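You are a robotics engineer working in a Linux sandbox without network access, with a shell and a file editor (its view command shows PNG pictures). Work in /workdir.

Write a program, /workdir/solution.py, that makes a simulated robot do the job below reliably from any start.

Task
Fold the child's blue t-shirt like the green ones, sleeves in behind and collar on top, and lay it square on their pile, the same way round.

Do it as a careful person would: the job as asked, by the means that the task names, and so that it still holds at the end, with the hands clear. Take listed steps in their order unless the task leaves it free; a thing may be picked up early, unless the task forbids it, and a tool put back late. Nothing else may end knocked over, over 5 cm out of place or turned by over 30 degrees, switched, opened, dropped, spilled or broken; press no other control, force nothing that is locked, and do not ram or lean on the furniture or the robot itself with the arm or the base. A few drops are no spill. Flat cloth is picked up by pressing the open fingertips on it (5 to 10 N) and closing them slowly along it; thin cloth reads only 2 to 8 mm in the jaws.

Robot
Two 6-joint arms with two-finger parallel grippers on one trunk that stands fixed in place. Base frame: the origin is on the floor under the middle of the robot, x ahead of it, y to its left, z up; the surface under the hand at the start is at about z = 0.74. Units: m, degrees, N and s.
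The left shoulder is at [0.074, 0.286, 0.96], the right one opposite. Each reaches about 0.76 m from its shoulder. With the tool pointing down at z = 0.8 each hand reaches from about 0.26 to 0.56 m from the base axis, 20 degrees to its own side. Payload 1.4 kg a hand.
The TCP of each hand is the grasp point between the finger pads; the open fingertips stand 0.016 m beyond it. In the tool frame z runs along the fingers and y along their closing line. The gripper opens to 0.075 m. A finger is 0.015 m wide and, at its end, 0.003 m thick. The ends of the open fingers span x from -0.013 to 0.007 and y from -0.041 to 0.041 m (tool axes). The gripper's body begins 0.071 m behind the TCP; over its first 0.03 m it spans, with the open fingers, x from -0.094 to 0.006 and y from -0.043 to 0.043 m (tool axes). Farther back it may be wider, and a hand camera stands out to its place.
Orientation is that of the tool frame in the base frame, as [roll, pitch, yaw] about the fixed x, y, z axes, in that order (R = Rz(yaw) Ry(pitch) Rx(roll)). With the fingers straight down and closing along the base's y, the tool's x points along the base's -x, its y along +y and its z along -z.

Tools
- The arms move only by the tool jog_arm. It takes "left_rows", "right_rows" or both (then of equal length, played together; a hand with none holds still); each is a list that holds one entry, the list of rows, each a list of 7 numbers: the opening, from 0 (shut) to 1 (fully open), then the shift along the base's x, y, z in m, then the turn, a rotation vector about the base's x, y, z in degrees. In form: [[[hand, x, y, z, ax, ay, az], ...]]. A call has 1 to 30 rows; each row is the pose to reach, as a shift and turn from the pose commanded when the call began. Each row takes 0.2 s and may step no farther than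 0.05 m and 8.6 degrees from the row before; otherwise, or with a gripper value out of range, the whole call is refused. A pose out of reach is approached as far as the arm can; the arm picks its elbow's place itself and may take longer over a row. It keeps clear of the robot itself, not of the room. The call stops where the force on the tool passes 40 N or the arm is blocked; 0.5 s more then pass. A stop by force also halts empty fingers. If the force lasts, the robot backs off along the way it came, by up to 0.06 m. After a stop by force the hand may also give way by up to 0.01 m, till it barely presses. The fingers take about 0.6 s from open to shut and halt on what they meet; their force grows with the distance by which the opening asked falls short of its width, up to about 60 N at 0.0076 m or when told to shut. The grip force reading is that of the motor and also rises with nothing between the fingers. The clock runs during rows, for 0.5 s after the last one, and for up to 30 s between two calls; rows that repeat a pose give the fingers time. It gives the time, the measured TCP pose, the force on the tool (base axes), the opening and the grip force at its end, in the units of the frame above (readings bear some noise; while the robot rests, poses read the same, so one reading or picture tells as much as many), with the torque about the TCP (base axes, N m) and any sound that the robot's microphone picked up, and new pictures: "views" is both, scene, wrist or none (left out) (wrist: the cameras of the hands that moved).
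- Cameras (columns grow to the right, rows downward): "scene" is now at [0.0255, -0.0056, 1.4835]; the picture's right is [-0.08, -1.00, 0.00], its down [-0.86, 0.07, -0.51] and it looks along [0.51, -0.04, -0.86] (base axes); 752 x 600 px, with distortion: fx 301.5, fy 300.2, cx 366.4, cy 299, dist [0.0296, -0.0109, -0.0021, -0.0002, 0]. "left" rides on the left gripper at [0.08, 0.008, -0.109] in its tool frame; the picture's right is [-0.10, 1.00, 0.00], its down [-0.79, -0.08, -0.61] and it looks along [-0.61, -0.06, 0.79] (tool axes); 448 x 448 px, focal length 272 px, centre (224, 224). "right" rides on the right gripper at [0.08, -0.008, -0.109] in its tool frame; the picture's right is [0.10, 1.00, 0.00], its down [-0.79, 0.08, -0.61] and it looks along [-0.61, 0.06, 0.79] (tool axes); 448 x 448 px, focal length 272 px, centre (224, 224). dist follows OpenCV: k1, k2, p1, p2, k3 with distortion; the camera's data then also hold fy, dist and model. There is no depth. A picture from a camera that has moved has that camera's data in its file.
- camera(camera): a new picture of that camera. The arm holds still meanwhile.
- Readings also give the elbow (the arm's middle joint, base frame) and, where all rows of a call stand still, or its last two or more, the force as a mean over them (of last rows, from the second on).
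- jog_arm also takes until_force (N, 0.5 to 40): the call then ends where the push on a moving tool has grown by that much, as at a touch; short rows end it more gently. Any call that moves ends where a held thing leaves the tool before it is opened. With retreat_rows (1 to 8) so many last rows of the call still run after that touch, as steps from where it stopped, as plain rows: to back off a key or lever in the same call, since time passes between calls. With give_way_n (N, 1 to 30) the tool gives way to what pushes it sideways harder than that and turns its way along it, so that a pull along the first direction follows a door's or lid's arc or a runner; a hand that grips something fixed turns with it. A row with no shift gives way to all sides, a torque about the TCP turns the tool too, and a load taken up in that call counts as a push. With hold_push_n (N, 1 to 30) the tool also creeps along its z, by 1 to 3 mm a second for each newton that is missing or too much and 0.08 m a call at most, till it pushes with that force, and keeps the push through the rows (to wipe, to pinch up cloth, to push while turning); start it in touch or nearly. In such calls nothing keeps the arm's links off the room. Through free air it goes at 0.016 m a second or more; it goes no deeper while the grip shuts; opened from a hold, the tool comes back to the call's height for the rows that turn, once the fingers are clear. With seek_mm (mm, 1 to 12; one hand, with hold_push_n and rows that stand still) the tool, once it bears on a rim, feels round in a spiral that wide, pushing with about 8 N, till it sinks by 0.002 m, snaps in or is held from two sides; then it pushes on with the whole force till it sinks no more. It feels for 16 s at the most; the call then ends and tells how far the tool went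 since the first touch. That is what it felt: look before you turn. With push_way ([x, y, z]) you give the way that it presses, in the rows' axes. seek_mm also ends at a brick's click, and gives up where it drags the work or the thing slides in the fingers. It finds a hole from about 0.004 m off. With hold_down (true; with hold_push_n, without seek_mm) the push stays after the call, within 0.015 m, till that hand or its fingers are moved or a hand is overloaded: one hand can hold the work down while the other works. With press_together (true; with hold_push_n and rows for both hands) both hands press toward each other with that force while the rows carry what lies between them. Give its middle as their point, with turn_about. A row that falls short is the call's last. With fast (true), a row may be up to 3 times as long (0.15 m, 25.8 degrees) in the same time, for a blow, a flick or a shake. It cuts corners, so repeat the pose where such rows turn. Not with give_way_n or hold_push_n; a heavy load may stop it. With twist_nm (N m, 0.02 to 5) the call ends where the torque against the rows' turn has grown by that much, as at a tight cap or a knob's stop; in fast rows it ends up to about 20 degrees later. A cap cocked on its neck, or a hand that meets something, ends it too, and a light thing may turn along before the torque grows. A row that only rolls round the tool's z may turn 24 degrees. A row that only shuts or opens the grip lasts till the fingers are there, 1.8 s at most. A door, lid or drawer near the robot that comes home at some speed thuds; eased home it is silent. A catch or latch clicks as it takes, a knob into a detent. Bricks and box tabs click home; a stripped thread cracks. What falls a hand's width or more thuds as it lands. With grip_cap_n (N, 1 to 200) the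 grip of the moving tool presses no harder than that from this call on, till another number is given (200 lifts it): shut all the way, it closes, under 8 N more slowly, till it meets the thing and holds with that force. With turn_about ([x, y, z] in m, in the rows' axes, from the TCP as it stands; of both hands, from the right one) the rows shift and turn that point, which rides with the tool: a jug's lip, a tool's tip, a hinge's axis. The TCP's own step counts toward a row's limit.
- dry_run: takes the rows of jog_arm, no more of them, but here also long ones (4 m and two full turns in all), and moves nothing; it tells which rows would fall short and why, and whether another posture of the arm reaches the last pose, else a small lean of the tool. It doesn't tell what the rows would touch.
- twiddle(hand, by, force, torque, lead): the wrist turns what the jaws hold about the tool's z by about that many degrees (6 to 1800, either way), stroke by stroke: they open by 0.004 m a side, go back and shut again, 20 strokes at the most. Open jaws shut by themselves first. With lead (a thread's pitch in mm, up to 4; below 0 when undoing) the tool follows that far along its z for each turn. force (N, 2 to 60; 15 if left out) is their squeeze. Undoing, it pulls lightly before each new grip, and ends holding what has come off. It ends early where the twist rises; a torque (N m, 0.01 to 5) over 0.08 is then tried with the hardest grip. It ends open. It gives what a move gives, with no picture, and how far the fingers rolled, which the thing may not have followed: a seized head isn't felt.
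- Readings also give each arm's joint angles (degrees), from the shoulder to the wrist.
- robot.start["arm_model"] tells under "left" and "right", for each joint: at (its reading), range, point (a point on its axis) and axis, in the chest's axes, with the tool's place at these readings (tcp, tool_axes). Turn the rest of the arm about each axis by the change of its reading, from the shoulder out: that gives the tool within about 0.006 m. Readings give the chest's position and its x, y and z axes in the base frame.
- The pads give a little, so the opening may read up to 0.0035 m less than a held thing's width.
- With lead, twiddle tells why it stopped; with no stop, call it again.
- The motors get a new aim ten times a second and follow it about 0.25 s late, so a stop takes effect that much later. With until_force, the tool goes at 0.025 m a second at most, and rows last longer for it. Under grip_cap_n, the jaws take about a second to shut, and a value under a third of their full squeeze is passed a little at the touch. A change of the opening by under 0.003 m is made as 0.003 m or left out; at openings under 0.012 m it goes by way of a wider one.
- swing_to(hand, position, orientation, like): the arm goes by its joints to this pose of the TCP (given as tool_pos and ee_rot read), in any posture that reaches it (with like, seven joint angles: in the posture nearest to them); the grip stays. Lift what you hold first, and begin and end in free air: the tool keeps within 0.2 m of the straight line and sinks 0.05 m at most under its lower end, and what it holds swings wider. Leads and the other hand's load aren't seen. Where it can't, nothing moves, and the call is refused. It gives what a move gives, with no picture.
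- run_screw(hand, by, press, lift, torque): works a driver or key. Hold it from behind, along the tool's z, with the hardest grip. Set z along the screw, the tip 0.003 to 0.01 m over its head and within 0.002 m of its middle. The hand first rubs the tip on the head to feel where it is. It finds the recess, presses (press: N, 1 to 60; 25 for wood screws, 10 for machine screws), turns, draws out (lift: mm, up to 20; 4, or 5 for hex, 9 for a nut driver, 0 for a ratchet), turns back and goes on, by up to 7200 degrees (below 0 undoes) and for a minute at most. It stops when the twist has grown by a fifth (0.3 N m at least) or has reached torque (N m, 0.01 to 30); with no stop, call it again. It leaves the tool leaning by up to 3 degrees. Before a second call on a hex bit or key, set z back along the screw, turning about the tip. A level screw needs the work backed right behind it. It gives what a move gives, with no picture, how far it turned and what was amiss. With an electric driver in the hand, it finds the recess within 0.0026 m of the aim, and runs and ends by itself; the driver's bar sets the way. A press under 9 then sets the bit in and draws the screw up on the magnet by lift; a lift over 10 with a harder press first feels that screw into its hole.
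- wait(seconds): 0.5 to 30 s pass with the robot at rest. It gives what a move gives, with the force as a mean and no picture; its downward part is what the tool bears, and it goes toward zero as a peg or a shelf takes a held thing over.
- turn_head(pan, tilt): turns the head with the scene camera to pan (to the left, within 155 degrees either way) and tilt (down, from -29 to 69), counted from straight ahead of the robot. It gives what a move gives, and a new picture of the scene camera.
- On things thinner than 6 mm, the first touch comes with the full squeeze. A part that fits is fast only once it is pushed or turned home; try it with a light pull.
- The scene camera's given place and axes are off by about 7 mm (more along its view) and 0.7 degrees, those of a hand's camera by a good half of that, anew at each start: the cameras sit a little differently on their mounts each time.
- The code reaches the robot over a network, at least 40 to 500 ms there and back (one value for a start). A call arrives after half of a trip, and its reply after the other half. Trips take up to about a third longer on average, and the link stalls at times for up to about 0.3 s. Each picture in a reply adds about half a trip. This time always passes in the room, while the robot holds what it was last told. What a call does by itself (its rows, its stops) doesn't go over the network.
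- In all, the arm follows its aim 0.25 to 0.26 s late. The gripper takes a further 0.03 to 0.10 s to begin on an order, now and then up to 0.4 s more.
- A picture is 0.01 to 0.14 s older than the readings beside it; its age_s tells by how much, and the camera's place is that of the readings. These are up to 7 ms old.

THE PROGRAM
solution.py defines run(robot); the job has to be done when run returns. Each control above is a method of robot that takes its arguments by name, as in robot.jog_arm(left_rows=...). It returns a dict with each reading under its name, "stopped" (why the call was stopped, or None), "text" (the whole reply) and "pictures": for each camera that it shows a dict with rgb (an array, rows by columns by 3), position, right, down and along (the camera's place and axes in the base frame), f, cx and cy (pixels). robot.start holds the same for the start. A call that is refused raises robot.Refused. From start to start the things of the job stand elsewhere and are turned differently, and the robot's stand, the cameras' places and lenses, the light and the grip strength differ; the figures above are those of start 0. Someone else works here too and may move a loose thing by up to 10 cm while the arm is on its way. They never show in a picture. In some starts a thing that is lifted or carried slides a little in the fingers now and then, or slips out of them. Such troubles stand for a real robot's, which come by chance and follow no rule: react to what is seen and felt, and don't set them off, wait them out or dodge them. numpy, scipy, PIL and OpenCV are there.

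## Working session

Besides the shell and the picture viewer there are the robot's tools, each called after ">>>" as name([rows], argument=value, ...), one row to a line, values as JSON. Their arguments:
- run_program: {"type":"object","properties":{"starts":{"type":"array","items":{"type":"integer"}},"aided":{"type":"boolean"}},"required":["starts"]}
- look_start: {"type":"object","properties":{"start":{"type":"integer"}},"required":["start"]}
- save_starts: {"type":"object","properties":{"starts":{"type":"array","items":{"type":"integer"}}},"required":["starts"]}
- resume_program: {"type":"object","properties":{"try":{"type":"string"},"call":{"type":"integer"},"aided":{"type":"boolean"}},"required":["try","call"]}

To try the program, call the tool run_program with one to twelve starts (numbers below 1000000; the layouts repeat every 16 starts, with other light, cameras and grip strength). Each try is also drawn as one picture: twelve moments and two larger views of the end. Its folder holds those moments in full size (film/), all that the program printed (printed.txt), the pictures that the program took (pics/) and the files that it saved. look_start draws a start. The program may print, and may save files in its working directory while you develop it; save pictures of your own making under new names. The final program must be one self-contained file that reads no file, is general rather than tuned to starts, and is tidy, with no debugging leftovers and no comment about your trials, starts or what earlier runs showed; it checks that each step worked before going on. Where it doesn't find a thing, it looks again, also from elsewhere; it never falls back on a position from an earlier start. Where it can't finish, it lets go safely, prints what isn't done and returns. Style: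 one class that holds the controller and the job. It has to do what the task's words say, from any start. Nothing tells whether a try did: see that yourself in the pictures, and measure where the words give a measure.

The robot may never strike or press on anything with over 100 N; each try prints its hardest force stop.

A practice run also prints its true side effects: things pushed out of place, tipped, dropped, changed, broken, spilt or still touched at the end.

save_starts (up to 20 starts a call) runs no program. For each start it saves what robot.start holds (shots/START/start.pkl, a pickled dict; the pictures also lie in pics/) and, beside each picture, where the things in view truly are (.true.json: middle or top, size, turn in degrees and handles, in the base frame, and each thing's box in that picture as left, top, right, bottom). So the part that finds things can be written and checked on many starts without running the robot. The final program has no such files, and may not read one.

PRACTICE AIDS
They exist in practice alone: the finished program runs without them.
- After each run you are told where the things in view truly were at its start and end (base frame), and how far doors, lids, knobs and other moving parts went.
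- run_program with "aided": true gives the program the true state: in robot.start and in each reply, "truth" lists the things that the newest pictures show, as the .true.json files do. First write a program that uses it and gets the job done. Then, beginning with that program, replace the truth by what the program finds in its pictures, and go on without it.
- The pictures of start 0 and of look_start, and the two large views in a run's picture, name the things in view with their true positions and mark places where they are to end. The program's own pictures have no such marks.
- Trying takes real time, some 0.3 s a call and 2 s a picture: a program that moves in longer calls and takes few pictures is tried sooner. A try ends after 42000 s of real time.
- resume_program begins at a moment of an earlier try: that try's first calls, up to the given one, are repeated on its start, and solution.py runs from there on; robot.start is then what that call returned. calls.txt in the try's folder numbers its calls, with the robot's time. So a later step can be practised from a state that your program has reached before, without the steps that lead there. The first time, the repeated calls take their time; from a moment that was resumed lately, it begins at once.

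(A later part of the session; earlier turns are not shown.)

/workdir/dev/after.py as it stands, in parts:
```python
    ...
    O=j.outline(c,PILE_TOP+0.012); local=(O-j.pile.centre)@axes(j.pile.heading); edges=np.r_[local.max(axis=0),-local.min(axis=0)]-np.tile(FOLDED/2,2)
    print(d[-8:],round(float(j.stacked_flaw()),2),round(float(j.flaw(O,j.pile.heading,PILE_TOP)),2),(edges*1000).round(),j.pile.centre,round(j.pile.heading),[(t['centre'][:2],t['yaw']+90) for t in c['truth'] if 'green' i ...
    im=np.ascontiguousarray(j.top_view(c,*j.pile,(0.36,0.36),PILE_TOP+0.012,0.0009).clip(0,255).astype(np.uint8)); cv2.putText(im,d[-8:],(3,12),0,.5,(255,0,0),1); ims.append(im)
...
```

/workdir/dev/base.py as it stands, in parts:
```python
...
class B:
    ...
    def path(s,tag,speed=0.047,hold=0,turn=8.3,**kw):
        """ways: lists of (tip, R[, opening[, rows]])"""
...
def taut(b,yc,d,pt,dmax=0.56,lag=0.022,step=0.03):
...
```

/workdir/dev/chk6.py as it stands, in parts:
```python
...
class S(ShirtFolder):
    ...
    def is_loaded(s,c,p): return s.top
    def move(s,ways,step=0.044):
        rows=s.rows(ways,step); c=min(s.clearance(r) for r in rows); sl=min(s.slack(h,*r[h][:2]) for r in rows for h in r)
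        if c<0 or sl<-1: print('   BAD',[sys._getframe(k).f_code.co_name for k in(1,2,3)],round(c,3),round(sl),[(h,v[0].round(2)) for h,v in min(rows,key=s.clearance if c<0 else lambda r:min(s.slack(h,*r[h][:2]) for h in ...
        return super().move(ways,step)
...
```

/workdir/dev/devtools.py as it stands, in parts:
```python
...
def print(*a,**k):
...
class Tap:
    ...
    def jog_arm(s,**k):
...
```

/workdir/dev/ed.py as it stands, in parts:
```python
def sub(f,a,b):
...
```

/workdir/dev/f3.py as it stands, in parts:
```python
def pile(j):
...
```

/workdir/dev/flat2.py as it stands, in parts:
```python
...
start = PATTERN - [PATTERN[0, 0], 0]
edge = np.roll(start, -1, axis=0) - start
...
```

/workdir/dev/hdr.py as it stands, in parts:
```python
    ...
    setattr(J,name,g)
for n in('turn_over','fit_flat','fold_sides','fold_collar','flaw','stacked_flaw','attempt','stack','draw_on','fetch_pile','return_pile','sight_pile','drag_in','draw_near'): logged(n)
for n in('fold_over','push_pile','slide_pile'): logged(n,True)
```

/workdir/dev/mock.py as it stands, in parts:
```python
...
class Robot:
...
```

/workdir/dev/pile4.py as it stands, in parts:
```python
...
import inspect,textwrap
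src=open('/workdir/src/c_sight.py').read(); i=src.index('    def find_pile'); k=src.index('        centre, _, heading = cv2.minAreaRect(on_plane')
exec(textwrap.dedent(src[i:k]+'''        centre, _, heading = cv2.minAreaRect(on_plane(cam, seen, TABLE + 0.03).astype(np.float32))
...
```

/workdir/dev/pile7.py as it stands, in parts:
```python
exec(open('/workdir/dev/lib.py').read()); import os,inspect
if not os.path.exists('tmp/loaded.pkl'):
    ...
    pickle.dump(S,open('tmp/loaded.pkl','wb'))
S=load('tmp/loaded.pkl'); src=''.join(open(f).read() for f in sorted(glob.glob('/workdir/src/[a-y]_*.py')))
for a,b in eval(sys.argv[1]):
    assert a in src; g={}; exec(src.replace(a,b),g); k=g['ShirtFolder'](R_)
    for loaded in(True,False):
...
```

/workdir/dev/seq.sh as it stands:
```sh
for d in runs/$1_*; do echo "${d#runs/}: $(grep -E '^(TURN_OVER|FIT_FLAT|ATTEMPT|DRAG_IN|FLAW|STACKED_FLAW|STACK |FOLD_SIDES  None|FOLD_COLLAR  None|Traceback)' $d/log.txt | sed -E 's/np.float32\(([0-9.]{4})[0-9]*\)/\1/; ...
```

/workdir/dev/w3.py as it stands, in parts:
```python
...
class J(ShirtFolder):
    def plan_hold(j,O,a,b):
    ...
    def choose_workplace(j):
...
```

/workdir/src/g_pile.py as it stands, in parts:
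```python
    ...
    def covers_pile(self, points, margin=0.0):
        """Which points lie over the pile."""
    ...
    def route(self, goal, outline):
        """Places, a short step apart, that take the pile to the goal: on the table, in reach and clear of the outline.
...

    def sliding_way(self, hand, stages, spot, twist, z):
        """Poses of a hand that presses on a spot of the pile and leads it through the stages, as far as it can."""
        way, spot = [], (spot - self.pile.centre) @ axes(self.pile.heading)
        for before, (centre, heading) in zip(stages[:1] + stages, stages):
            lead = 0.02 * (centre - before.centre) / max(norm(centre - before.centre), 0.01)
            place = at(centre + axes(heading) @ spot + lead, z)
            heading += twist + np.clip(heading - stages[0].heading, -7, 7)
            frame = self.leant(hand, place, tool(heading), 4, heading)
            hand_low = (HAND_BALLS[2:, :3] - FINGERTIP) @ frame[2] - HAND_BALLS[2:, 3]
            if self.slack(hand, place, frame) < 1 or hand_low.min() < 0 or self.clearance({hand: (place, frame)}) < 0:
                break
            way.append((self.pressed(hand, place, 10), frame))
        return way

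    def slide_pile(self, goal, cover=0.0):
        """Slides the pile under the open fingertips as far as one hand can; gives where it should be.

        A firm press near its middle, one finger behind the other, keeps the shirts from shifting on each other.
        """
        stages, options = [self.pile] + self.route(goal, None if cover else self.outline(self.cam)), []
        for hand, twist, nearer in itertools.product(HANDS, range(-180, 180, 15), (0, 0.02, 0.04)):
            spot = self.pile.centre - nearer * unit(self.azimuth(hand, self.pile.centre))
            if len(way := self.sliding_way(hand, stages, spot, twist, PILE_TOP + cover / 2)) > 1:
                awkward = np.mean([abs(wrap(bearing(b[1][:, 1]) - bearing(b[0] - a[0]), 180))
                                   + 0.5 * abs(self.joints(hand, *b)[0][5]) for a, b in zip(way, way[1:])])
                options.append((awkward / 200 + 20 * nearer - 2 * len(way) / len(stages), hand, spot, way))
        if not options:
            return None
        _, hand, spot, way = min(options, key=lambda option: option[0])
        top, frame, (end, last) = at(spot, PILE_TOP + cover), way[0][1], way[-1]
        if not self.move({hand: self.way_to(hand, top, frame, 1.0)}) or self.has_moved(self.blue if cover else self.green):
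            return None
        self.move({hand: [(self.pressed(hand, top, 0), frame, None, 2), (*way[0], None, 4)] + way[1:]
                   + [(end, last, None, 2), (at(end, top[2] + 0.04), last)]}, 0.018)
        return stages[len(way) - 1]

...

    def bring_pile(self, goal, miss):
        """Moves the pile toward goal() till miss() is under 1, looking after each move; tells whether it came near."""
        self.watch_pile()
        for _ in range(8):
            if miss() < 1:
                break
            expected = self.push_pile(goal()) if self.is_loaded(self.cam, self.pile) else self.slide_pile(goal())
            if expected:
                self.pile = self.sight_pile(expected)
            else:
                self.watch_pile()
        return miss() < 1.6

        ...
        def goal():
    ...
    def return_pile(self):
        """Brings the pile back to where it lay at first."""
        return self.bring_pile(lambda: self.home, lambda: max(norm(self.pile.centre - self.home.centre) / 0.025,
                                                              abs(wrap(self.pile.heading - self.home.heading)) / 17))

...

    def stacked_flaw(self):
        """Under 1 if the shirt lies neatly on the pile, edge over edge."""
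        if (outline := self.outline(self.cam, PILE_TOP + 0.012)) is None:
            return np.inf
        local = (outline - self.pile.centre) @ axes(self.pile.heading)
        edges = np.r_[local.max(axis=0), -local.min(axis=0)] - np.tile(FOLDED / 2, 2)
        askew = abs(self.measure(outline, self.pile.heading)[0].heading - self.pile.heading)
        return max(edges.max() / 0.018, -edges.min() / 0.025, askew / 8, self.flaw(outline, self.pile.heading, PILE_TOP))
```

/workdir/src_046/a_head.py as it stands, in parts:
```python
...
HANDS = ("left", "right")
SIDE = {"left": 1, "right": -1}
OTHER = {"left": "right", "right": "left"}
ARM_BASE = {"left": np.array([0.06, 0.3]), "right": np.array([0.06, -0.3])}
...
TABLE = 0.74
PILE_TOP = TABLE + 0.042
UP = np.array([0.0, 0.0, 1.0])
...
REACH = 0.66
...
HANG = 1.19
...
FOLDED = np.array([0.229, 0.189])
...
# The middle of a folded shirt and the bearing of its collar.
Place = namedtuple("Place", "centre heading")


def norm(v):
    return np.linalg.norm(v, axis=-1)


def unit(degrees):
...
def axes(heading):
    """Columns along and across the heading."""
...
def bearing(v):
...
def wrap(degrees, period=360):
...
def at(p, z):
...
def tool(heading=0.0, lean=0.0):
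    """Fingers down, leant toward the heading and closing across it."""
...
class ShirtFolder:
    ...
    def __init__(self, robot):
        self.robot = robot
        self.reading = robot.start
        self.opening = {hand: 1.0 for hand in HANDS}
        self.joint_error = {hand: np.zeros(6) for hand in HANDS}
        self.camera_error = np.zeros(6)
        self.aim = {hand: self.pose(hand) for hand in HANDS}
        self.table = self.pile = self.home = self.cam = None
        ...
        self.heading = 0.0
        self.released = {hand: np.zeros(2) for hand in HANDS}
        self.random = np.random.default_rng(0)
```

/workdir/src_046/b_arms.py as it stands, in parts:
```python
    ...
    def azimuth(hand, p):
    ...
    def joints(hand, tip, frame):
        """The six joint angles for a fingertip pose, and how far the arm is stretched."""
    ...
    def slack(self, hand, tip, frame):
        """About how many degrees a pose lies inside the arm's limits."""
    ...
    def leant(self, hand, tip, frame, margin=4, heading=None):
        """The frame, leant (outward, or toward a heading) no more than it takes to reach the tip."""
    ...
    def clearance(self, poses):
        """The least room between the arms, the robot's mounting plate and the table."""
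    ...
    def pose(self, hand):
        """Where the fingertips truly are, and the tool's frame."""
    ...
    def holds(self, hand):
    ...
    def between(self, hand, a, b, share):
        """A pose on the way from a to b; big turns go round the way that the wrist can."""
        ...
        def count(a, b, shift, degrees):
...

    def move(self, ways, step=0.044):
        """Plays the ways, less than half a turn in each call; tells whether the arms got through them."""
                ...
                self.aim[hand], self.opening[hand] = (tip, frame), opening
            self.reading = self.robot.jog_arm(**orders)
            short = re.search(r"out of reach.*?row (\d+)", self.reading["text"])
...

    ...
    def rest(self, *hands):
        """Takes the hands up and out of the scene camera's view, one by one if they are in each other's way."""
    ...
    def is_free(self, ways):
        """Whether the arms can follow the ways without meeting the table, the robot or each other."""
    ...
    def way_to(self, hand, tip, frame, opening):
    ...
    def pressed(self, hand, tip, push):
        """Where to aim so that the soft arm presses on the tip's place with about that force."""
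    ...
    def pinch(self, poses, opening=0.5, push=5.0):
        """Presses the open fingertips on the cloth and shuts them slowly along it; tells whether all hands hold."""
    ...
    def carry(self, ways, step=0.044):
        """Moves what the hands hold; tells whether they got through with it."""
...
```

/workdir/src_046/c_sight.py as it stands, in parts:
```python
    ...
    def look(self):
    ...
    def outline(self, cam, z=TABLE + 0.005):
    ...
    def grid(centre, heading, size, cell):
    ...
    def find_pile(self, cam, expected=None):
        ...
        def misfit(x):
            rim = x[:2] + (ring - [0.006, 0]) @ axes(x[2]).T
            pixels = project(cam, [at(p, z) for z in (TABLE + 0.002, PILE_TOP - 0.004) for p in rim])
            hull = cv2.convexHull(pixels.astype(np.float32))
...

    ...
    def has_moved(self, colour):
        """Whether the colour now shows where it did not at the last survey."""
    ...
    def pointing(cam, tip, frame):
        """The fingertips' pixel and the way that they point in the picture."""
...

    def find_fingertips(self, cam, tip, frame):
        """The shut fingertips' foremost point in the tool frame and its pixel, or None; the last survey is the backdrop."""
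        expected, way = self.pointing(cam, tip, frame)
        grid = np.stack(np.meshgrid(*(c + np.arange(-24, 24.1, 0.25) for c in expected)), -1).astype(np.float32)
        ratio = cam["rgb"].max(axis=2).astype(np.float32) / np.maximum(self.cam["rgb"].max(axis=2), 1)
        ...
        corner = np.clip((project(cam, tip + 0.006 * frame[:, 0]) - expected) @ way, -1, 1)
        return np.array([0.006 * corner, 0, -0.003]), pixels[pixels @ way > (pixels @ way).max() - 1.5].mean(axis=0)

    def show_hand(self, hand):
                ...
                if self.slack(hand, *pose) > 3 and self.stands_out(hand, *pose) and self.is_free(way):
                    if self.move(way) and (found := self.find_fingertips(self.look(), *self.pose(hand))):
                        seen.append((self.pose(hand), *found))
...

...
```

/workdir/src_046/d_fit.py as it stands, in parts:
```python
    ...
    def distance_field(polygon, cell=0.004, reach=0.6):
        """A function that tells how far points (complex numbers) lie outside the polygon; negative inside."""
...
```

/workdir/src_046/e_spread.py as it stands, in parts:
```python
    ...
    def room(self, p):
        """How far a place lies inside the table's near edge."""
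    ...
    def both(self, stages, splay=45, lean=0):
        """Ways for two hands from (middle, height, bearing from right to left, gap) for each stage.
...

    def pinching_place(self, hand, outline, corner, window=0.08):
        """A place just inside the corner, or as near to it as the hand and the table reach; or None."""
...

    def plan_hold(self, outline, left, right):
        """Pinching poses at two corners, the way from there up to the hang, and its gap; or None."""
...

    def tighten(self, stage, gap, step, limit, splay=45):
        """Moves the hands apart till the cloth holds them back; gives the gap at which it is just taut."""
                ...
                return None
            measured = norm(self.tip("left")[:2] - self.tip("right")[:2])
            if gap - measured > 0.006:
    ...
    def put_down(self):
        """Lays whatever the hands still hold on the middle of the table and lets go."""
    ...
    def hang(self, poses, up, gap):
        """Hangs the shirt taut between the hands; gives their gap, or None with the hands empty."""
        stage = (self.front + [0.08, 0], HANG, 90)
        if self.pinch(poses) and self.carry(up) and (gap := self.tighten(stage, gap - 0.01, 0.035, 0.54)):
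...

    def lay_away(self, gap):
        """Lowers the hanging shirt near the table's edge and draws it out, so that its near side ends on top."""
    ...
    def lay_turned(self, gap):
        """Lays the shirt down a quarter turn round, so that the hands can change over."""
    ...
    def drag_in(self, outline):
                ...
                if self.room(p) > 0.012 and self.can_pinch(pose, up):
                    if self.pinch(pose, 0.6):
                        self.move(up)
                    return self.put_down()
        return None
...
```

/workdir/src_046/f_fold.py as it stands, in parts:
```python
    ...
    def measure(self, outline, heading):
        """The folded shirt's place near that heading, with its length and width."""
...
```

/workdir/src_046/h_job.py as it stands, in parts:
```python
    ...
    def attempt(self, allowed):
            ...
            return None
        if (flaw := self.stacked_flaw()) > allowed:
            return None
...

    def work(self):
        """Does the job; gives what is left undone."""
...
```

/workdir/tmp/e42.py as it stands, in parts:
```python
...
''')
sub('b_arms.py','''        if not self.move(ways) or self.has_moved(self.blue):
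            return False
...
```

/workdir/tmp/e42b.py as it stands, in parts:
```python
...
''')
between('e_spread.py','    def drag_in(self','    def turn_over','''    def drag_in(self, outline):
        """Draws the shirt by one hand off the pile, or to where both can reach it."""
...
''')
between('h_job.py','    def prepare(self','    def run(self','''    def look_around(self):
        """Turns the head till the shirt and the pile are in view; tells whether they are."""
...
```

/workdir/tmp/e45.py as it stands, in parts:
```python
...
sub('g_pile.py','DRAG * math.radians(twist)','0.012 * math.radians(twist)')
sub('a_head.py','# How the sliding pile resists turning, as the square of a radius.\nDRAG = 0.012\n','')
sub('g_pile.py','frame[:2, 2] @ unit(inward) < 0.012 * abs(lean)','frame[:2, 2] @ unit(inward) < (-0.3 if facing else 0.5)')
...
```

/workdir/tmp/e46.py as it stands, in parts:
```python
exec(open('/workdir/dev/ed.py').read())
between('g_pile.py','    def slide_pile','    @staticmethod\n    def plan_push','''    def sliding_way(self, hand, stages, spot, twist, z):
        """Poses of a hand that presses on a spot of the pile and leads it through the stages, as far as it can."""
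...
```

```bash
cd /workdir; grep -v "SIGHT_PILE\|show_hand\|rest<\|sight_pile" runs/046_start97/log.txt | cut -c1-250 | awk '/truth/{if($3 $4 $5==l)next; l=$3 $4 $5} {print}' | sed -n 18,100p
```

```text
pinch<hang t=152.3 w=696 |l [ 0.418 -0.113  0.749] e[ 14 -11  20] F[ 7 -8  3] w2.5 |r [ 0.719 -0.313  0.749] e[18  2 23] F[1 0 3] w2.5
hang<turn_over t=158.1 w=830 |l [0.402 0.029 1.189] e[-1 -4 -1] F[ 6 -5  8] w2.2 |r [ 0.405 -0.328  1.185] e[ 2  5 -5] F[1 0 0] w2.5
tighten<hang t=159.1 w=851 |l [0.401 0.037 1.19 ] e[-2 -9  0] F[ 2 -6  4] w2.2 |r [ 0.402 -0.337  1.185] e[ 0  9 -5] F[3 2 5] w2.5
lay_away<turn_over t=165.8 w=1018 |l [ 0.591 -0.016  0.763] e[ 0 -4  5] F[-10   4   1] w2.2 |r [ 0.76  -0.33   0.761] e[-1  2  3] F[-8  0  2] w2.5
let_go<lay_away t=171.9 w=1083 |l [0.201 0.548 0.978] e[ 1 -2 -2] F[-1 -6 -4] w16.2 |r [ 0.2   -0.55   0.981] e[0 0 1] F[ 2 -2  2] w16.6
TURN_OVER  None
   pic33 truth [[0.522, -0.44, 0.749], [0.394, -0.158, 0.742], [0.527, -0.005, 0.741], [0.759, -0.373, 0.741], [0.561, -0.252, 0.742]] 0.65 0.77 [([0.137, -0.625], -44.0), ([0.138, -0.622], -47.0)]
DRAW_NEAR  False
   plan [ 0.403 -0.153] [ 0.533 -0.433] True [1, 0] [0.01, 0.014]
pinch<hang t=190.4 w=1102 |l [ 0.406 -0.128  0.827] e[1 0 1] F[-8  9  1] w37.4 |r [ 0.521 -0.428  0.828] e[-2 -1  2] F[-3  0  1] w37.4
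pinch<hang t=191.9 w=1103 |l [ 0.415 -0.156  0.763] e[1 0 3] F[-9 10  1] w37.4 |r [ 0.536 -0.423  0.766] e[ 0 -1  6] F[ 0 -1  1] w37.4
pinch<hang t=195.4 w=1158 |l [ 0.417 -0.16   0.751] e[ 13 -16  22] F[-3  2  3] w2.9 |r [ 0.531 -0.419  0.743] e[ 8  0 12] F[-2  1  4] w2.9
hang<turn_over t=200.4 w=1260 |l [ 0.401 -0.009  1.188] e[-2 -5 -2] F[ 6 -6  8] w2.9 |r [ 0.403 -0.288  1.187] e[ 0  8 -3] F[2 1 3] w2.5
tighten<hang t=201.5 w=1278 |l [ 0.399 -0.003  1.189] e[ -4 -12  -1] F[ 6 -7  8] w2.9 |r [ 0.402 -0.295  1.187] e[ 0 14 -3] F[1 4 2] w2.5
   pic37 truth [[0.397, -0.292, 1.192], [0.395, -0.012, 1.18], [0.356, 0.017, 0.843], [0.404, -0.329, 0.866], [0.381, -0.157, 0.787]] 0.13 1.201 []
lay_turned<turn_over t=207.3 w=1392 |l [ 0.602 -0.096  0.766] e[-2 -7  4] F[-11   9   3] w2.9 |r [ 0.342 -0.158  0.766] e[6 3 4] F[0 0 1] w2.5
let_go<lay_turned t=213.7 w=1512 |l [0.199 0.549 0.978] e[-1 -1 -2] F[-2 -4 -4] w16.9
lay_turned<turn_over t=215.3 w=1542 |r [ 0.425 -0.041  0.765] e[-2  0  3] F[-7 -6  1] w2.5
let_go<lay_turned t=220.3 w=1580 |r [ 0.199 -0.55   0.98 ] e[-1  0  0] F[-2  4 -3] w16.6
TURN_OVER  turned
   pic38 truth [[0.398, -0.028, 0.751], [0.598, -0.061, 0.742], [0.536, -0.097, 0.747], [0.311, -0.358, 0.742], [0.399, -0.17, 0.746]] 0.41 0.789 [([0.137, -0.625], -44.0), ([0.138, -0.622], -47.0)]
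DRAW_NEAR  False
     dry left hand would fall short: row 16 (row 16: the arm would meet the other arm; short by 0.017 m and 3.0 degrees; another posture of
   plan [ 0.416 -0.018] [ 0.606 -0.048] True [0, 1] [0.02, 0.015]
pinch<hang t=235.4 w=1598 |l [ 0.418 -0.029  0.763] e[-1  0  3] F[1 0 2] w37.8 |r [ 0.605 -0.058  0.762] e[1 1 2] F[-13  -5   1] w37.4
pinch<hang t=238.9 w=1662 |l [ 0.423 -0.034  0.75 ] e[ 14 -14  18] F[ 1 -2  4] w2.2 |r [ 0.606 -0.06   0.748] e[16  5 20] F[9 3 0] w3.2
hang<turn_over t=241.8 w=1722 |l [ 0.399 -0.024  0.911] e[  -3   32 -279] F[-4  3  0] w2.2 |r [ 0.543 -0.147  0.905] e[ 140   97 -285] F[-6 -4 -2] w3.2
     > left hand out of reach, approached as far as the arm can: row 10 (row 10: the arm would meet the other arm; short by 0.015 m and 3.0 degrees)
     > right hand out of reach, approached as far as the arm can: row 10 (row 10: the arm would meet the other arm; short by 0.007 m and 3.0 degrees)
     > the right forearm leant on something, up to 10 N
put_down<hang t=242.8 w=1742 |l [ 0.417 -0.029  0.894] e[-206   41  124] F[ 9 -8  0] w2.2 |r [ 0.549 -0.153  0.897] e[-73  77 127] F[1 1 1] w3.2
     > left hand out of reach, approached as far as the arm can: row 1 (row 1: the arm would meet the other arm; short by 0.014 m and 3.0 degrees)
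let_go<put_down t=248.9 w=1776 |l [0.197 0.551 0.983] e[-3  1  3] F[-2 -3 -4] w38.2 |r [ 0.2   -0.551  0.982] e[ 0 -1  2] F[ 1  0 -2] w37.1
TURN_OVER  None
   pic42 truth [[0.406, 0.015, 0.742], [0.51, -0.132, 0.773], [0.552, -0.091, 0.752], [0.265, -0.289, 0.743], [0.403, -0.144, 0.745]] 0.41 0.801 [([0.137, -0.625], -44.0), ([0.138, -0.622], -47.0)]
   plan [ 0.639 -0.159] [ 0.262 -0.277] False [2, 3] [0.11, 0.013]
   plan [ 0.262 -0.277] [ 0.639 -0.159] False [3, 2] [0.013, 0.11]
   plan [0.402 0.018] [ 0.639 -0.159] True [0, 2] [0.005, 0.11]
pinch<hang t=266.5 w=1799 |l [0.425 0.    0.763] e[0 0 3] F[ 5 -4  0] w38.2 |r [ 0.628 -0.163  0.762] e[ 0 -2  2] F[ 0 -1  1] w37.1
pinch<hang t=270.0 w=1857 |l [0.42  0.003 0.743] e[ 5 -5 11] F[-4  4  4] w2.9 |r [ 0.617 -0.163  0.746] e[ 4  2 18] F[ 0 -1  4] w0.0
put_down<hang t=271.4 w=1884 |r [ 0.626 -0.166  0.748] e[13 -1 10] F[0 0 1] w37.8
let_go<put_down t=281.8 w=2014 |l [0.2   0.551 0.981] e[0 1 1] F[-2 -5 -3] w37.8
TURN_OVER  None
   pic46 truth [[0.41, 0.014, 0.739], [0.509, -0.122, 0.77], [0.552, -0.091, 0.752], [0.265, -0.289, 0.743], [0.403, -0.144, 0.745]] 0.43 0.8 [([0.137, -0.625], -44.0), ([0.138, -0.622], -47.0)]
   plan [ 0.629 -0.161] [ 0.264 -0.279] False [2, 3] [0.104, 0.01]
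   plan [ 0.264 -0.279] [ 0.629 -0.161] False [3, 2] [0.01, 0.104]
   plan [ 0.629 -0.161] [ 0.283 -0.194] False [2, 3] [0.104, 0.097]
   plan [ 0.283 -0.194] [ 0.629 -0.161] False [3, 2] [0.097, 0.104]
   plan [ 0.598 -0.093] [ 0.264 -0.279] True [2, 3] [0.046, 0.01]
pinch<hang t=299.4 w=2036 |l [ 0.589 -0.092  0.766] e[2 3 6] F[0 0 2] w37.8 |r [ 0.277 -0.276  0.762] e[ 4 -3  2] F[3 0 0] w38.2
pinch<hang t=302.9 w=2098 |l [ 0.588 -0.096  0.756] e[ 14 -11  30] F[ 1 -1  3] w0.0 |r [ 0.27  -0.274  0.741] e[5 0 2] F[1 0 0] w2.5
put_down<hang t=304.4 w=2126 |l [ 0.587 -0.094  0.758] e[13 -9 21] F[0 0 1] w38.2
let_go<put_down t=313.9 w=2257 |r [ 0.199 -0.551  0.98 ] e[-1 -1  0] F[ 0  1 -1] w37.4
TURN_OVER  None
   pic50 truth [[0.41, 0.015, 0.739], [0.512, -0.12, 0.768], [0.554, -0.092, 0.748], [0.265, -0.284, 0.745], [0.407, -0.141, 0.745]] 0.43 0.799 [([0.137, -0.625], -44.0), ([0.138, -0.622], -47.0)]
   plan [ 0.632 -0.159] [ 0.272 -0.283] False [2, 3] [0.102, 0.008]
   plan [ 0.272 -0.283] [ 0.632 -0.159] False [3, 2] [0.008, 0.102]
   plan [ 0.632 -0.159] [ 0.259 -0.248] False [2, 3] [0.102, 0.037]
   plan [ 0.259 -0.248] [ 0.632 -0.159] False [3, 2] [0.037, 0.102]
   plan [ 0.632 -0.159] [ 0.309 -0.296] False [2, 3] [0.102, 0.045]
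   plan [ 0.309 -0.296] [ 0.632 -0.159] False [3, 2] [0.045, 0.102]
   plan [ 0.602 -0.202] [ 0.272 -0.283] False [2, 3] [0.12, 0.008]
   plan [ 0.272 -0.283] [ 0.602 -0.202] False [3, 2] [0.008, 0.12]
   plan [0.397 0.02 ] [ 0.632 -0.159] True [0, 2] [0.014, 0.102]
pinch<hang t=331.8 w=2280 |l [0.427 0.002 0.763] e[1 2 3] F[1 0 1] w38.2 |r [ 0.622 -0.16   0.761] e[ 1 -3  1] F[13  0 -2] w37.4
pinch<hang t=335.5 w=2347 |l [0.421 0.003 0.742] e[ 5 -6 11] F[ 0 -1  4] w2.9 |r [ 0.61  -0.158  0.745] e[ 4  3 17] F[-13   0   4] w0.0
put_down<hang t=336.9 w=2374 |r [ 0.618 -0.159  0.748] e[12  1  9] F[3 0 0] w37.8
let_go<put_down t=347.5 w=2503 |l [0.199 0.551 0.981] e[-1  1  1] F[-2 -6 -4] w37.8
TURN_OVER  None
   pic54 truth [[0.407, 0.02, 0.726], [0.508, -0.112, 0.767], [0.557, -0.089, 0.749], [0.265, -0.284, 0.745], [0.406, -0.142, 0.744]] 0.44 0.798 [([0.137, -0.625], -44.0), ([0.138, -0.622], -47.0)]
   plan [ 0.625 -0.148] [ 0.267 -0.277] True [2, 3] [0.09, 0.008]
pinch<hang t=364.6 w=2524 |l [ 0.579 -0.107  0.765] e[1 2 5] F[-12   9   2] w37.8 |r [ 0.279 -0.271  0.763] e[ 3 -1  3] F[ 1 -1  4] w38.2
pinch<hang t=368.1 w=2586 |l [ 0.577 -0.11   0.756] e[ 12 -12  30] F[ 2 -2  4] w2.9 |r [ 0.272 -0.271  0.742] e[5 0 3] F[1 1 1] w2.9
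hang<turn_over t=372.5 w=2678 |l [0.401 0.023 1.188] e[-1  2 -2] F[-5  6 -9] w2.5 |r [ 0.404 -0.322  1.187] e[ 2 -1 -3] F[-3  0 -5] w2.9
tighten<hang t=373.6 w=2693 |l [0.401 0.034 1.189] e[-2  0 -1] F[ 4 -5  8] w2.5 |r [ 0.404 -0.333  1.189] e[ 2  0 -1] F[ 0  0 -1] w2.9
tighten<hang t=374.6 w=2706 |l [0.4   0.051 1.19 ] e[-3  0  0] F[ 3 -4  5] w2.5 |r [ 0.403 -0.35   1.187] e[ 1  1 -3] F[3 1 4] w2.9
tighten<hang t=375.6 w=2720 |l [0.399 0.068 1.188] e[-3 -1 -2] F[ 3 -4  5] w2.5 |r [ 0.403 -0.368  1.188] e[ 0  1 -2] F[ 0  0 -1] w2.9
tighten<hang t=376.9 w=2737 |l [0.399 0.079 1.193] e[-3 -7  3] F[ 4 -5  6] w2.5 |r [ 0.402 -0.381  1.188] e[ 0  5 -2] F[ 0  2 -2] w2.9
lay_away<turn_over t=383.4 w=2837 |l [0.568 0.021 0.764] e[-1 -5  6] F[-7  3  0] w2.5 |r [ 0.781 -0.37   0.759] e[0 0 1] F[3 1 1] w2.5
let_go<lay_away t=389.5 w=2870 |l [0.199 0.549 0.981] e[-1 -1  1] F[-2 -6 -4] w16.6 |r [ 0.202 -0.55   0.982] e[2 0 2] F[ 0  3 -3] w16.6
TURN_OVER  None
   pic58 truth [[0.475, -0.479, 0.752], [0.326, -0.21, 0.742], [0.566, 0.036, 0.741], [0.798, -0.371, 0.745], [0.61, -0.212, 0.742]] 0.79 0.766 [([0.137, -0.625], -44.0), ([0.138, -0.622], -47.0)]
DRAW_NEAR  False
```

```bash
cd /workdir; python - <<'EOF'
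exec(open('dev/ed.py').read())
# fingertips
sub('c_sight.py','def find_fingertips(self, cam, tip, frame):','def find_fingertips(self, cam, hand):')
sub('c_sight.py','''        expected, way = self.pointing(cam, tip, frame)
''','''        tip, frame = self.pose(hand)
        expected, way = self.pointing(cam, tip, frame)
''')
sub('c_sight.py','''        return np.array([0.006 * corner, 0, -0.003]), pixels[pixels @ way > (pixels @ way).max() - 1.5].mean(axis=0)
''','''        point = np.array([0.001 + 0.004 * corner, -0.002 * SIDE[hand], -0.004])
        return point, pixels[pixels @ way > (pixels @ way).max() - 1.5].mean(axis=0)
''')
sub('c_sight.py','self.find_fingertips(self.look(), *self.pose(hand))','self.find_fingertips(self.look(), hand)')
sub('c_sight.py','(TABLE + 0.002, PILE_TOP - 0.004)','(TABLE + 0.016, PILE_TOP - 0.008)')
# missed pinches
sub('a_head.py','''        self.random =''','''        self.missed, self.jammed = [], []
        self.random =''')
between('e_spread.py','    def pinching_place','    def plan_hold','''    def misses_at(self, p):
        """How often a pinch near that place has missed since the shirt last hung."""
        return sum(norm(p[:2] - q) < 0.05 for q in self.missed)

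    def pinching_place(self, hand, outline, corner, window=0.08):
        """A place just inside the corner, deeper after a miss, or as near to it as hand and table reach; or None."""
        misses = self.misses_at(corner[0])
        wanted = corner[0] - (0.011 + 0.012 * misses) * unit(corner[1])
        places = self.grid(wanted, 0, (window, window), 0.002).reshape(-1, 2)
        inset = -self.distance_field(outline, 0.002)(places @ [1, 1j])
        fit = ((inset > 0.003 + 0.008 * misses) & (norm(places - ARM_BASE[hand]) < REACH) & (self.room(places) > 0.012)
               & ~self.covers_pile(places, 0.03))
        return places[fit][np.argmin((norm(places - wanted) + 0.5 * inset)[fit])] if fit.any() and misses < 3 else None

''')
between('e_spread.py','        stage = (self.front + [0.08, 0], HANG, 90)','    def lay_away','''        misses = max(self.misses_at(tip) for tip, _ in poses.values())
        if (self.pinch(poses, min(0.5 + 0.15 * misses, 0.8), min(5 + misses, 7)) and self.carry(up)
                and (gap := self.tighten((self.front + [0.08, 0], HANG, 90), gap - 0.01))):
            self.missed = []
            return gap
        self.missed += [poses[hand][0][:2] for hand in HANDS if not self.holds(hand)]
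        return self.put_down()

''')
between('e_spread.py','    def tighten','            measured =','''    def tighten(self, stage, gap):
        """Moves the hands apart till the cloth holds them back; gives the gap at which it is just taut."""
        while gap < 0.54:
            gap += 0.035
            if not self.carry(self.both([(*stage, gap)])):
                return None
''')
sub('e_spread.py','''                    if self.pinch(pose, 0.6):
                        self.move(up)
''','''                    if self.pinch(pose, 0.6) and self.move(up):
                        self.missed = []
''')
# guarded moves
sub('b_arms.py','def move(self, ways, step=0.044):','def move(self, ways, step=0.044, **options):')
sub('b_arms.py','self.robot.jog_arm(**orders)','self.robot.jog_arm(**orders, **options)')
# bare slides only
between('g_pile.py','    def slide_pile','    def bring_pile','''    def slide_pile(self, goal):
        """Slides the bare pile under the open fingertips as far as one hand can; gives where it should be.

        A firm press near its middle, one finger behind the other, keeps the shirts from shifting on each other.
        """
        stages, options = [self.pile] + self.route(goal, self.outline(self.cam)), []
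        for hand, twist, nearer in itertools.product(HANDS, range(-180, 180, 15), (0, 0.02, 0.04)):
            spot = self.pile.centre - nearer * unit(self.azimuth(hand, self.pile.centre))
            if len(way := self.sliding_way(hand, stages, spot, twist)) > 1:
                awkward = np.mean([abs(wrap(bearing(b[1][:, 1]) - bearing(b[0] - a[0]), 180))
                                   + 0.5 * abs(self.joints(hand, *b)[0][5]) for a, b in zip(way, way[1:])])
                options.append((awkward / 200 + 20 * nearer - 2 * len(way) / len(stages), hand, spot, way))
        if not options:
            return None
        _, hand, spot, way = min(options, key=lambda option: option[0])
        top, frame, (end, last) = at(spot, PILE_TOP), way[0][1], way[-1]
        if not self.move({hand: self.way_to(hand, top, frame, 1.0)}) or self.has_moved(self.green):
            return None
        self.move({hand: [(self.pressed(hand, top, 0), frame, None, 2), (*way[0], None, 4)] + way[1:]
                   + [(end, last, None, 2), (at(end, top[2] + 0.04), last)]}, 0.018)
        return stages[len(way) - 1]

    @staticmethod
    def plan_push(start, goal, style):
        """The push in that style which takes the pile nearest to the goal."""
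        shift, wanted, most = goal.centre - start.centre, wrap(goal.heading - start.heading), style.slant
        face = round(wrap(bearing(shift) - start.heading - wanted / 2) / 90)
        slant, length = wrap(bearing(shift) - start.heading - 90 * face), max(norm(shift), 0.001)
        twist = np.clip(np.clip(0.8 * wanted, 2 * (slant - most), 2 * (slant + most)), wanted - 14, wanted + 14)
        twist = np.clip(twist, -230 * length, 230 * length)
        depth, span, lever = FOLDED[face % 2] / 2, FOLDED[1 - face % 2] / 2 - 0.05, 0.012 * math.radians(twist) / length
        aside = np.clip(-depth * math.tan(math.radians(np.clip(slant - twist / 2, -most, most))) - lever, -span, span)
        way = start.heading + 90 * face - math.degrees(math.atan((aside + lever) / depth))
        arc = shift @ unit(way + twist / 2) / np.sinc(twist / 360)
        return Push([Place(start.centre + arc * share * np.sinc(twist * share / 360) * unit(way + twist * share / 2),
                           start.heading + twist * share) for share in np.linspace(0, 1, 7)], face % 4, aside, style)

    def pushing_way(self, places, face, aside, style):
        """A hand, its way there and its poses with the open fingertips at the lowest shirt's edge; or None."""
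        z = TABLE + 0.012 + 0.002 * min(len(self.jammed), 3)
        for hand in HANDS:
            poses = []
            for (centre, heading), back in zip(places[:1] + places + places[-1:], [0.035] + [0] * len(places) + [0.03]):
                inward = heading + 90 * face
                tip = at(centre + axes(inward) @ [-FOLDED[face % 2] / 2 - 0.005 - back, aside], z)
                frame = self.leant(hand, tip, tool(inward + style.facing, style.lean), 2, inward + style.facing)
                if self.slack(hand, tip, frame) < 0 or frame[:2, 2] @ unit(inward) < (-0.3 if style.facing else 0.5):
                    break
                poses.append((tip, frame))
            else:
                over = self.way_to(hand, poses[0][0] + 0.05 * UP, poses[0][1], 1.0)
                if self.is_free({hand: over + poses}):
                    return hand, over, poses
        return None

    def push_pile(self, goal):
        """Makes the first of one or two pushes that take the loaded pile to the goal; gives where it should be."""
        def cost(pushes):
            end = pushes[-1].places[-1]
            rooms = [self.room(place.centre) for push in pushes for place in push.places]
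            return (max(norm(end.centre - goal.centre) / 0.015, abs(wrap(end.heading - goal.heading)) / 15, 1)
                    + 50 * max(min(rooms[0], 0.09) - min(rooms), 0)
                    + sum(push.style.cost + self.jammed.count(push.face)
                          + 2 * norm(push.places[-1].centre - push.places[0].centre) for push in pushes))

        plans = [[self.plan_push(self.pile, goal, style)] for style in PUSH_STYLES]
        for first, second in list(itertools.product(PUSH_STYLES, repeat=2)) * 1000:
            x, y, twist = self.random.uniform(-1, 1, 3) * [0.25, 0.25, 70]
            push = self.plan_push(self.pile, Place((self.pile.centre + goal.centre) / 2 + [x, y], self.pile.heading + twist), first)
            if norm(push.places[-1].centre - self.pile.centre) > 0.025:
                plans.append([push, self.plan_push(push.places[-1], goal, second)])
        for pushes in sorted(plans, key=cost)[:800]:
            if all(self.pushing_way(*push) for push in pushes):
                hand, over, (*poses, (end, frame)) = self.pushing_way(*pushes[0])
                if not self.move({hand: over}) or self.has_moved(self.blue):
                    return None
                if not self.move({hand: poses}, until_force=30):
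                    self.jammed.append(pushes[0].face)
                    end, frame = self.aim[hand][0] + end - poses[-1][0], self.aim[hand][1]
                reached = np.argmin([norm(tip - self.aim[hand][0]) for tip, _ in poses[1:]])
                self.move({hand: [(end, frame), (end + 0.09 * UP, frame)]}, 0.025)
                return pushes[0].places[reached]
        return None

''')
sub('g_pile.py','def sliding_way(self, hand, stages, spot, twist, z):','def sliding_way(self, hand, stages, spot, twist):')
sub('g_pile.py','@ spot + lead, z)','@ spot + lead, PILE_TOP)')
sub('a_head.py','''Place = namedtuple("Place", "centre heading")
''','''Place = namedtuple("Place", "centre heading")
# The places along which the pile is pushed, the edge that is pushed, where along it, and how the hand is held.
Push = namedtuple("Push", "places face aside style")
# The hand's heading against the push, its lean, the greatest slant at which it doesn't slip, and a cost.
Style = namedtuple("Style", "facing lean slant cost")
PUSH_STYLES = (Style(180, -10, 21, 0.3), Style(0, 47, 12, 0.9))
''')
sub('g_pile.py','''self.home.centre) / 0.025,''','''self.home.centre) / 0.027,''')
sub('g_pile.py','self.home.heading)) / 17))','self.home.heading)) / 18))')
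between('g_pile.py','    def stacked_flaw',None,'''    def misplacement(self):
        """Under 1 if the shirt lies square on the pile, edge over edge."""
        outlines = [self.outline(self.cam, PILE_TOP + z) for z in (0.006, 0.02)]
        if outlines[0] is None:
            return np.inf
        local = (np.array(outlines) - self.pile.centre) @ axes(self.pile.heading)
        edges = np.c_[local.max(axis=1), -local.min(axis=1)].min(axis=0) - np.tile(FOLDED / 2, 2)
        askew = abs(self.measure(outlines[0], self.pile.heading)[0].heading - self.pile.heading)
        return max(edges.max() / 0.017, -edges.min() / 0.027, askew / 8)
''')
between('h_job.py','        if (flaw := self.stacked_flaw())','    def work','''        if (outline := self.outline(self.cam, PILE_TOP + 0.012)) is None:
            return None
        flaw = max(self.misplacement(), self.flaw(outline, self.pile.heading, PILE_TOP))
        if flaw <= allowed:
            self.return_pile()
            flaw = max(flaw, 0.8 * self.misplacement())
        return flaw if flaw <= allowed else None

''')
EOF
sed -i "s/'stacked_flaw'/'misplacement'/" dev/hdr.py; sed -i 's/STACKED_FLAW/MISPLACEMENT/g' dev/seq.sh; sed -i 's/j.stacked_flaw()/j.misplacement()/' dev/after.py; python dev/after.py 042
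sed -i 's/def move(s,ways,step=0.044):/def move(s,ways,step=0.044,**k):/' dev/chk6.py; time python dev/chk6.py 0 1 2 3 4 5 6 7 8 9 10 11 12 13 14 15 2>&1 | grep "LAYOUT\|BAD\|push\|return\|Error\|swap\|line"
```

```text
_start80 0.83 1.09 [-18.  12.  12.   4.] [ 0.515 -0.502] 18 [([0.507, -0.499], 18.0), ([0.511, -0.494], 16.0)]
_start81 31.96 1.14 [ 549.  120. -576. -103.] [ 0.146 -0.591] 32 [([0.137, -0.625], -44.0), ([0.138, -0.622], -47.0)]
_start82 0.53 0.93 [-4. 13.  1. 10.] [ 0.494 -0.494] 10 [([0.487, -0.484], 12.0), ([0.496, -0.476], 9.0)]
_start83 0.57 0.76 [ -9.   9.   4. -10.] [ 0.505 -0.321] 1 [([0.507, -0.312], 0.0), ([0.507, -0.311], -3.0)]
_start84 0.86 0.85 [-17.  11.  10.   3.] [ 0.492 -0.295] 3 []
_start85 8.21 4.59 [-63.  47. 146.  99.] [ 0.708 -0.038] 117 []
_start86 0.81 0.85 [-15.  14.  11.   1.] [ 0.496 -0.409] -9 [([0.493, -0.405], -11.0), ([0.492, -0.406], -14.0)]
_start88 0.77 1.29 [-14.  16.  14.  11.] [ 0.504 -0.503] 0 [([0.498, -0.492], 1.0), ([0.499, -0.49], -2.0)]
_start89 1.7 1.07 [  9.  31. -19.  -9.] [ 0.466 -0.392] 4 [([0.454, -0.38], 6.0), ([0.481, -0.365], 4.0)]
_start93 1.0 1.08 [-14.  20.   3.   6.] [ 0.547 -0.209] 23 []
_start94 0.73 0.64 [-4. -4. 11. 20.] [ 0.435 -0.473] 14 [([0.438, -0.455], 17.0), ([0.436, -0.452], 12.0)]
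_start95 0.74 1.42 [-6. 13. 14. 11.] [ 0.511 -0.487] 20 [([0.499, -0.475], 21.0), ([0.498, -0.473], 19.0)]
LAYOUT 0 [0.29 0.  ] -0.0
   swap {'left': array([ 0.341, -0.064]), 'right': array([ 0.605, -0.016])} True
   push (array([ 0.497, -0.509]), 11) 1.1
 return True Place(centre=array([ 0.497, -0.509]), heading=14.0) 189
LAYOUT 1 [ 0.322 -0.36 ] 28.08
   swap {'left': array([ 0.605, -0.089]), 'right': array([ 0.426, -0.041])} True
   BAD ['carry', 'draw_on', 'stack'] -0.0 4 [('left', array([ 0.24, -0.32,  0.82])), ('right', array([ 0.3 , -0.46,  0.82]))]
   BAD ['let_go', 'draw_on', 'stack'] -0.0 6 [('left', array([ 0.24, -0.31,  0.83])), ('right', array([ 0.3 , -0.48,  0.83]))]
   push (array([ 0.269, -0.407]), 4) 1.0
   push (array([ 0.137, -0.625]), -34) 1.0
 return True Place(centre=array([ 0.137, -0.625]), heading=-44.0) 215
LAYOUT 2 [0.314 0.   ] -0.0
   swap {'left': array([ 0.341, -0.064]), 'right': array([ 0.605, -0.016])} True
   push (array([ 0.497, -0.482]), 7) 1.0
 return True Place(centre=array([ 0.497, -0.482]), heading=9.0) 188
LAYOUT 3 [0.316 0.   ] -0.0
   swap {'left': array([ 0.341, -0.064]), 'right': array([ 0.605, -0.016])} True
   push (array([ 0.44 , -0.155]), 28) 1.1
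   push (array([ 0.537, -0.32 ]), 1) 1.3
 return True Place(centre=array([ 0.537, -0.32 ]), heading=-6.0) 213
LAYOUT 4 [0.327 0.   ] -0.0
   swap {'left': array([ 0.35 , -0.064]), 'right': array([ 0.605, -0.016])} True
   push (array([ 0.49 , -0.297]), 5) 1.6
 return True Place(centre=array([ 0.49 , -0.297]), heading=-3.0) 198
LAYOUT 5 [0.316 0.29 ] -22.619999999999997
   swap {'left': array([0.373, 0.041]), 'right': array([0.605, 0.089])} True
   BAD ['carry', 'draw_on', 'stack'] -0.0 5 [('left', array([0.28, 0.39, 0.79])), ('right', array([0.22, 0.25, 0.79]))]
   BAD ['let_go', 'draw_on', 'stack'] -0.0 17 [('left', array([0.28, 0.39, 0.79])), ('right', array([0.22, 0.25, 0.79]))]
   push (array([0.366, 0.136]), 18) 4.9
   push (array([ 0.67, -0.06]), 72) 4.6
 return True Place(centre=array([ 0.67, -0.06]), heading=74.0) 232
LAYOUT 6 [0.313 0.   ] -0.0
   swap {'left': array([ 0.341, -0.064]), 'right': array([ 0.605, -0.016])} True
   push (array([ 0.49 , -0.418]), -4) 1.8
 return True Place(centre=array([ 0.505, -0.413]), heading=-18.0) 187
LAYOUT 7 [0.29 0.  ] -0.0
   swap {'left': array([ 0.341, -0.064]), 'right': array([ 0.605, -0.016])} True
   push (array([ 0.48 , -0.357]), 5) 1.2
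 return True Place(centre=array([ 0.48 , -0.357]), heading=4.0) 196
LAYOUT 8 [0.29 0.  ] -0.0
   swap {'left': array([ 0.341, -0.064]), 'right': array([ 0.605, -0.016])} True
   push (array([ 0.503, -0.494]), -2) 1.5
 return True Place(centre=array([ 0.503, -0.494]), heading=-2.0) 186
LAYOUT 9 [0.29 0.  ] -0.0
   swap {'left': array([ 0.341, -0.064]), 'right': array([ 0.605, -0.016])} True
   push (array([ 0.462, -0.37 ]), 3) 1.1
 return True Place(centre=array([ 0.462, -0.37 ]), heading=4.0) 186
LAYOUT 10 [0.29 0.  ] -0.0
   swap {'left': array([ 0.341, -0.064]), 'right': array([ 0.605, -0.016])} True
   push (array([ 0.451, -0.463]), 4) 1.7
 return True Place(centre=array([ 0.451, -0.463]), heading=5.0) 187
LAYOUT 11 [ 0.29 -0.  ] 0.0
   swap {'left': array([ 0.341, -0.064]), 'right': array([ 0.605, -0.016])} True
   push (array([ 0.421, -0.469]), 2) 1.4
 return True Place(centre=array([ 0.421, -0.469]), heading=2.0) 185
LAYOUT 12 [0.29 0.  ] -0.0
   swap {'left': array([ 0.341, -0.064]), 'right': array([ 0.605, -0.016])} True
   push (array([ 0.475, -0.315]), 12) 1.1
   push (array([ 0.523, -0.446]), -13) 2.0
 return True Place(centre=array([ 0.536, -0.441]), heading=-27.0) 203
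LAYOUT 13 [0.29 0.  ] -0.0
   swap {'left': array([ 0.341, -0.064]), 'right': array([ 0.605, -0.016])} True
   push (array([ 0.507, -0.214]), 44) 2.0
   push (array([ 0.535, -0.229]), 38) 1.1
 return True Place(centre=array([ 0.538, -0.224]), heading=24.0) 218
LAYOUT 14 [0.29 0.  ] -0.0
   swap {'left': array([ 0.341, -0.064]), 'right': array([ 0.605, -0.016])} True
   push (array([ 0.424, -0.464]), 10) 1.9
 return True Place(centre=array([ 0.424, -0.464]), heading=13.0) 188
LAYOUT 15 [0.29 0.  ] -0.0
   swap {'left': array([ 0.341, -0.064]), 'right': array([ 0.605, -0.016])} True
   push (array([ 0.498, -0.471]), 14) 1.7
 return True Place(centre=array([ 0.498, -0.471]), heading=18.0) 189
real	1m46.754s
user	1m46.036s
sys	0m0.856s
```

```bash
cd /workdir; cat > dev/swap.py <<'EOF'
import sys; sys.path.insert(0,'/workdir/dev'); from lib import *; import mock
mock.base.slack=lambda *a:0
src=''.join(open(f).read() for f in sorted(glob.glob('/workdir/src/[a-y]_*.py')))
for subs in eval(sys.argv[1]):
  t=src
  for a,b in subs: assert a in t,a; t=t.replace(a,b)
  g={}; exec(t,g); print([b for a,b in subs])
  class S(g['ShirtFolder']):
    def move(s,ways,step=0.044,**k):
        rows=s.rows(ways,step); s.c=min([s.c]+[s.clearance(r) for r in rows]); s.sl=min([s.sl]+[s.slack(h,*r[h][:2]) for r in rows for h in r]); return super().move(ways,step)
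  for table in((-43,0.295),(44,0.247),(0,0.29)):
    for gap in(0.245,0.28):
        s=S(mock.Robot(0,None)); s.c=s.sl=9; s.rest(*HANDS); s.table=table; s.choose_workplace(); s.pile=Place(np.array([0.137,-0.625]),-44)
        s.move({h:[(*w[0],0.0)] for h,w in s.both([(s.front+[0.08,0],HANG,90,gap)]).items()}); s.c=s.sl=9; s.lay_turned(gap); R=s.released; sd=-1 if table[0]<0 else 1
        out=[]; rng=np.random.default_rng(0)
        for k in range(6):
            p=s.plan_hold(np.array([[0.1,-.5],[.9,-.5],[.9,.5],[.1,.5]]),*[(R[OTHER[h]]+0.012*unit(o)+rng.normal(0,0.012,2)+([0,-0.025*sd] if R[OTHER[h]][0]>0.5 else 0),o+rng.normal(0,25)) for h in HANDS for o in[-45*sd if R[OTHER[h]][0]>0.5 else -135*sd]])
            if p:
                keep=dict(s.aim); s.aim=dict(p[0]); rows=s.rows(p[1]); c=[s.clearance(r) for r in rows[2:]]; out.append((round(min(c)*1000),int(np.argmin(c))+2)); s.aim=keep
            else: out.append(None)
        print('  ',table,gap,R['left'],R['right'],round(s.c,3),round(s.sl),out)
EOF
python dev/swap.py "[[],[('0.7 * self.front[1]','self.front[1]'),('max(0.04 - self.room(end), 0)','max(0.03 - self.room(end), 0)')],[('0.7 * self.front[1]','self.front[1]'),('max(0.04 - self.room(end), 0)','max(0.03 - self.room(end), 0)'),('(90 - line) * share,','(90 - line) * share ** 0.5,')]]"
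```

```text
[]
   (-43, 0.295) 0.245 [ 0.588 -0.093] [ 0.425 -0.037] 0.034 4 [None, None, (-8, 6), (-4, 7), None, (-7, 7)]
   (-43, 0.295) 0.28 [ 0.605 -0.089] [ 0.421 -0.041] 0.059 3 [(-5, 8), None, (7, 7), (7, 2), None, (2, 7)]
   (44, 0.247) 0.245 [0.363 0.037] [0.588 0.093] 0.034 4 [(16, 6), (3, 2), (6, 11), (18, 6), (6, 2), (5, 6)]
   (44, 0.247) 0.28 [0.359 0.041] [0.605 0.089] 0.059 3 [(32, 7), (17, 2), (0, 2), (5, 2), (8, 2), (15, 7)]
   (0, 0.29) 0.245 [ 0.358 -0.068] [ 0.588 -0.012] 0.022 4 [(26, 7), (13, 2), (13, 2), (5, 3), (13, 2), (10, 6)]
   (0, 0.29) 0.28 [ 0.341 -0.064] [ 0.605 -0.016] 0.044 2 [(54, 7), (35, 2), (16, 2), (13, 2), (20, 2), (7, 2)]
['self.front[1]', 'max(0.03 - self.room(end), 0)']
   (-43, 0.295) 0.245 [ 0.588 -0.138] [ 0.368 -0.082] 0.041 4 [(24, 12), (-8, 2), (40, 6), (4, 2), (15, 6), (36, 6)]
   (-43, 0.295) 0.28 [ 0.605 -0.134] [ 0.364 -0.086] 0.05 3 [(18, 2), (25, 5), (46, 2), (21, 2), (25, 6), (14, 2)]
   (44, 0.247) 0.245 [0.358 0.082] [0.588 0.138] 0.041 4 [(30, 6), (15, 2), (17, 12), (-8, 4), (4, 2), (19, 6)]
   (44, 0.247) 0.28 [0.341 0.086] [0.605 0.134] 0.05 3 [(51, 7), (27, 2), (14, 2), (-1, 3), (10, 2), (41, 6)]
   (0, 0.29) 0.245 [ 0.358 -0.068] [ 0.588 -0.012] 0.022 4 [(26, 7), (13, 2), (13, 2), (5, 3), (13, 2), (10, 6)]
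   (0, 0.29) 0.28 [ 0.341 -0.064] [ 0.605 -0.016] 0.044 2 [(54, 7), (35, 2), (16, 2), (13, 2), (20, 2), (7, 2)]
['self.front[1]', 'max(0.03 - self.room(end), 0)', '(90 - line) * share ** 0.5,']
   (-43, 0.295) 0.245 [ 0.588 -0.138] [ 0.368 -0.082] 0.041 4 [(34, 2), (-8, 2), (42, 4), (9, 2), (19, 6), (45, 5)]
   (-43, 0.295) 0.28 [ 0.605 -0.134] [ 0.364 -0.086] 0.05 3 [(18, 2), (28, 5), (49, 2), (21, 2), (32, 5), (18, 2)]
   (44, 0.247) 0.245 [0.358 0.082] [0.588 0.138] 0.041 4 [(37, 6), (12, 2), (29, 9), (36, 5), (1, 2), (25, 6)]
   (44, 0.247) 0.28 [0.341 0.086] [0.605 0.134] 0.05 3 [(60, 6), (30, 2), (13, 2), (-7, 3), (13, 2), (48, 5)]
   (0, 0.29) 0.245 [ 0.358 -0.068] [ 0.588 -0.012] 0.022 4 [(34, 6), (16, 2), (12, 2), (6, 2), (16, 2), (17, 6)]
   (0, 0.29) 0.28 [ 0.341 -0.064] [ 0.605 -0.016] 0.044 2 [(54, 4), (38, 2), (18, 2), (16, 2), (23, 2), (8, 2)]
```

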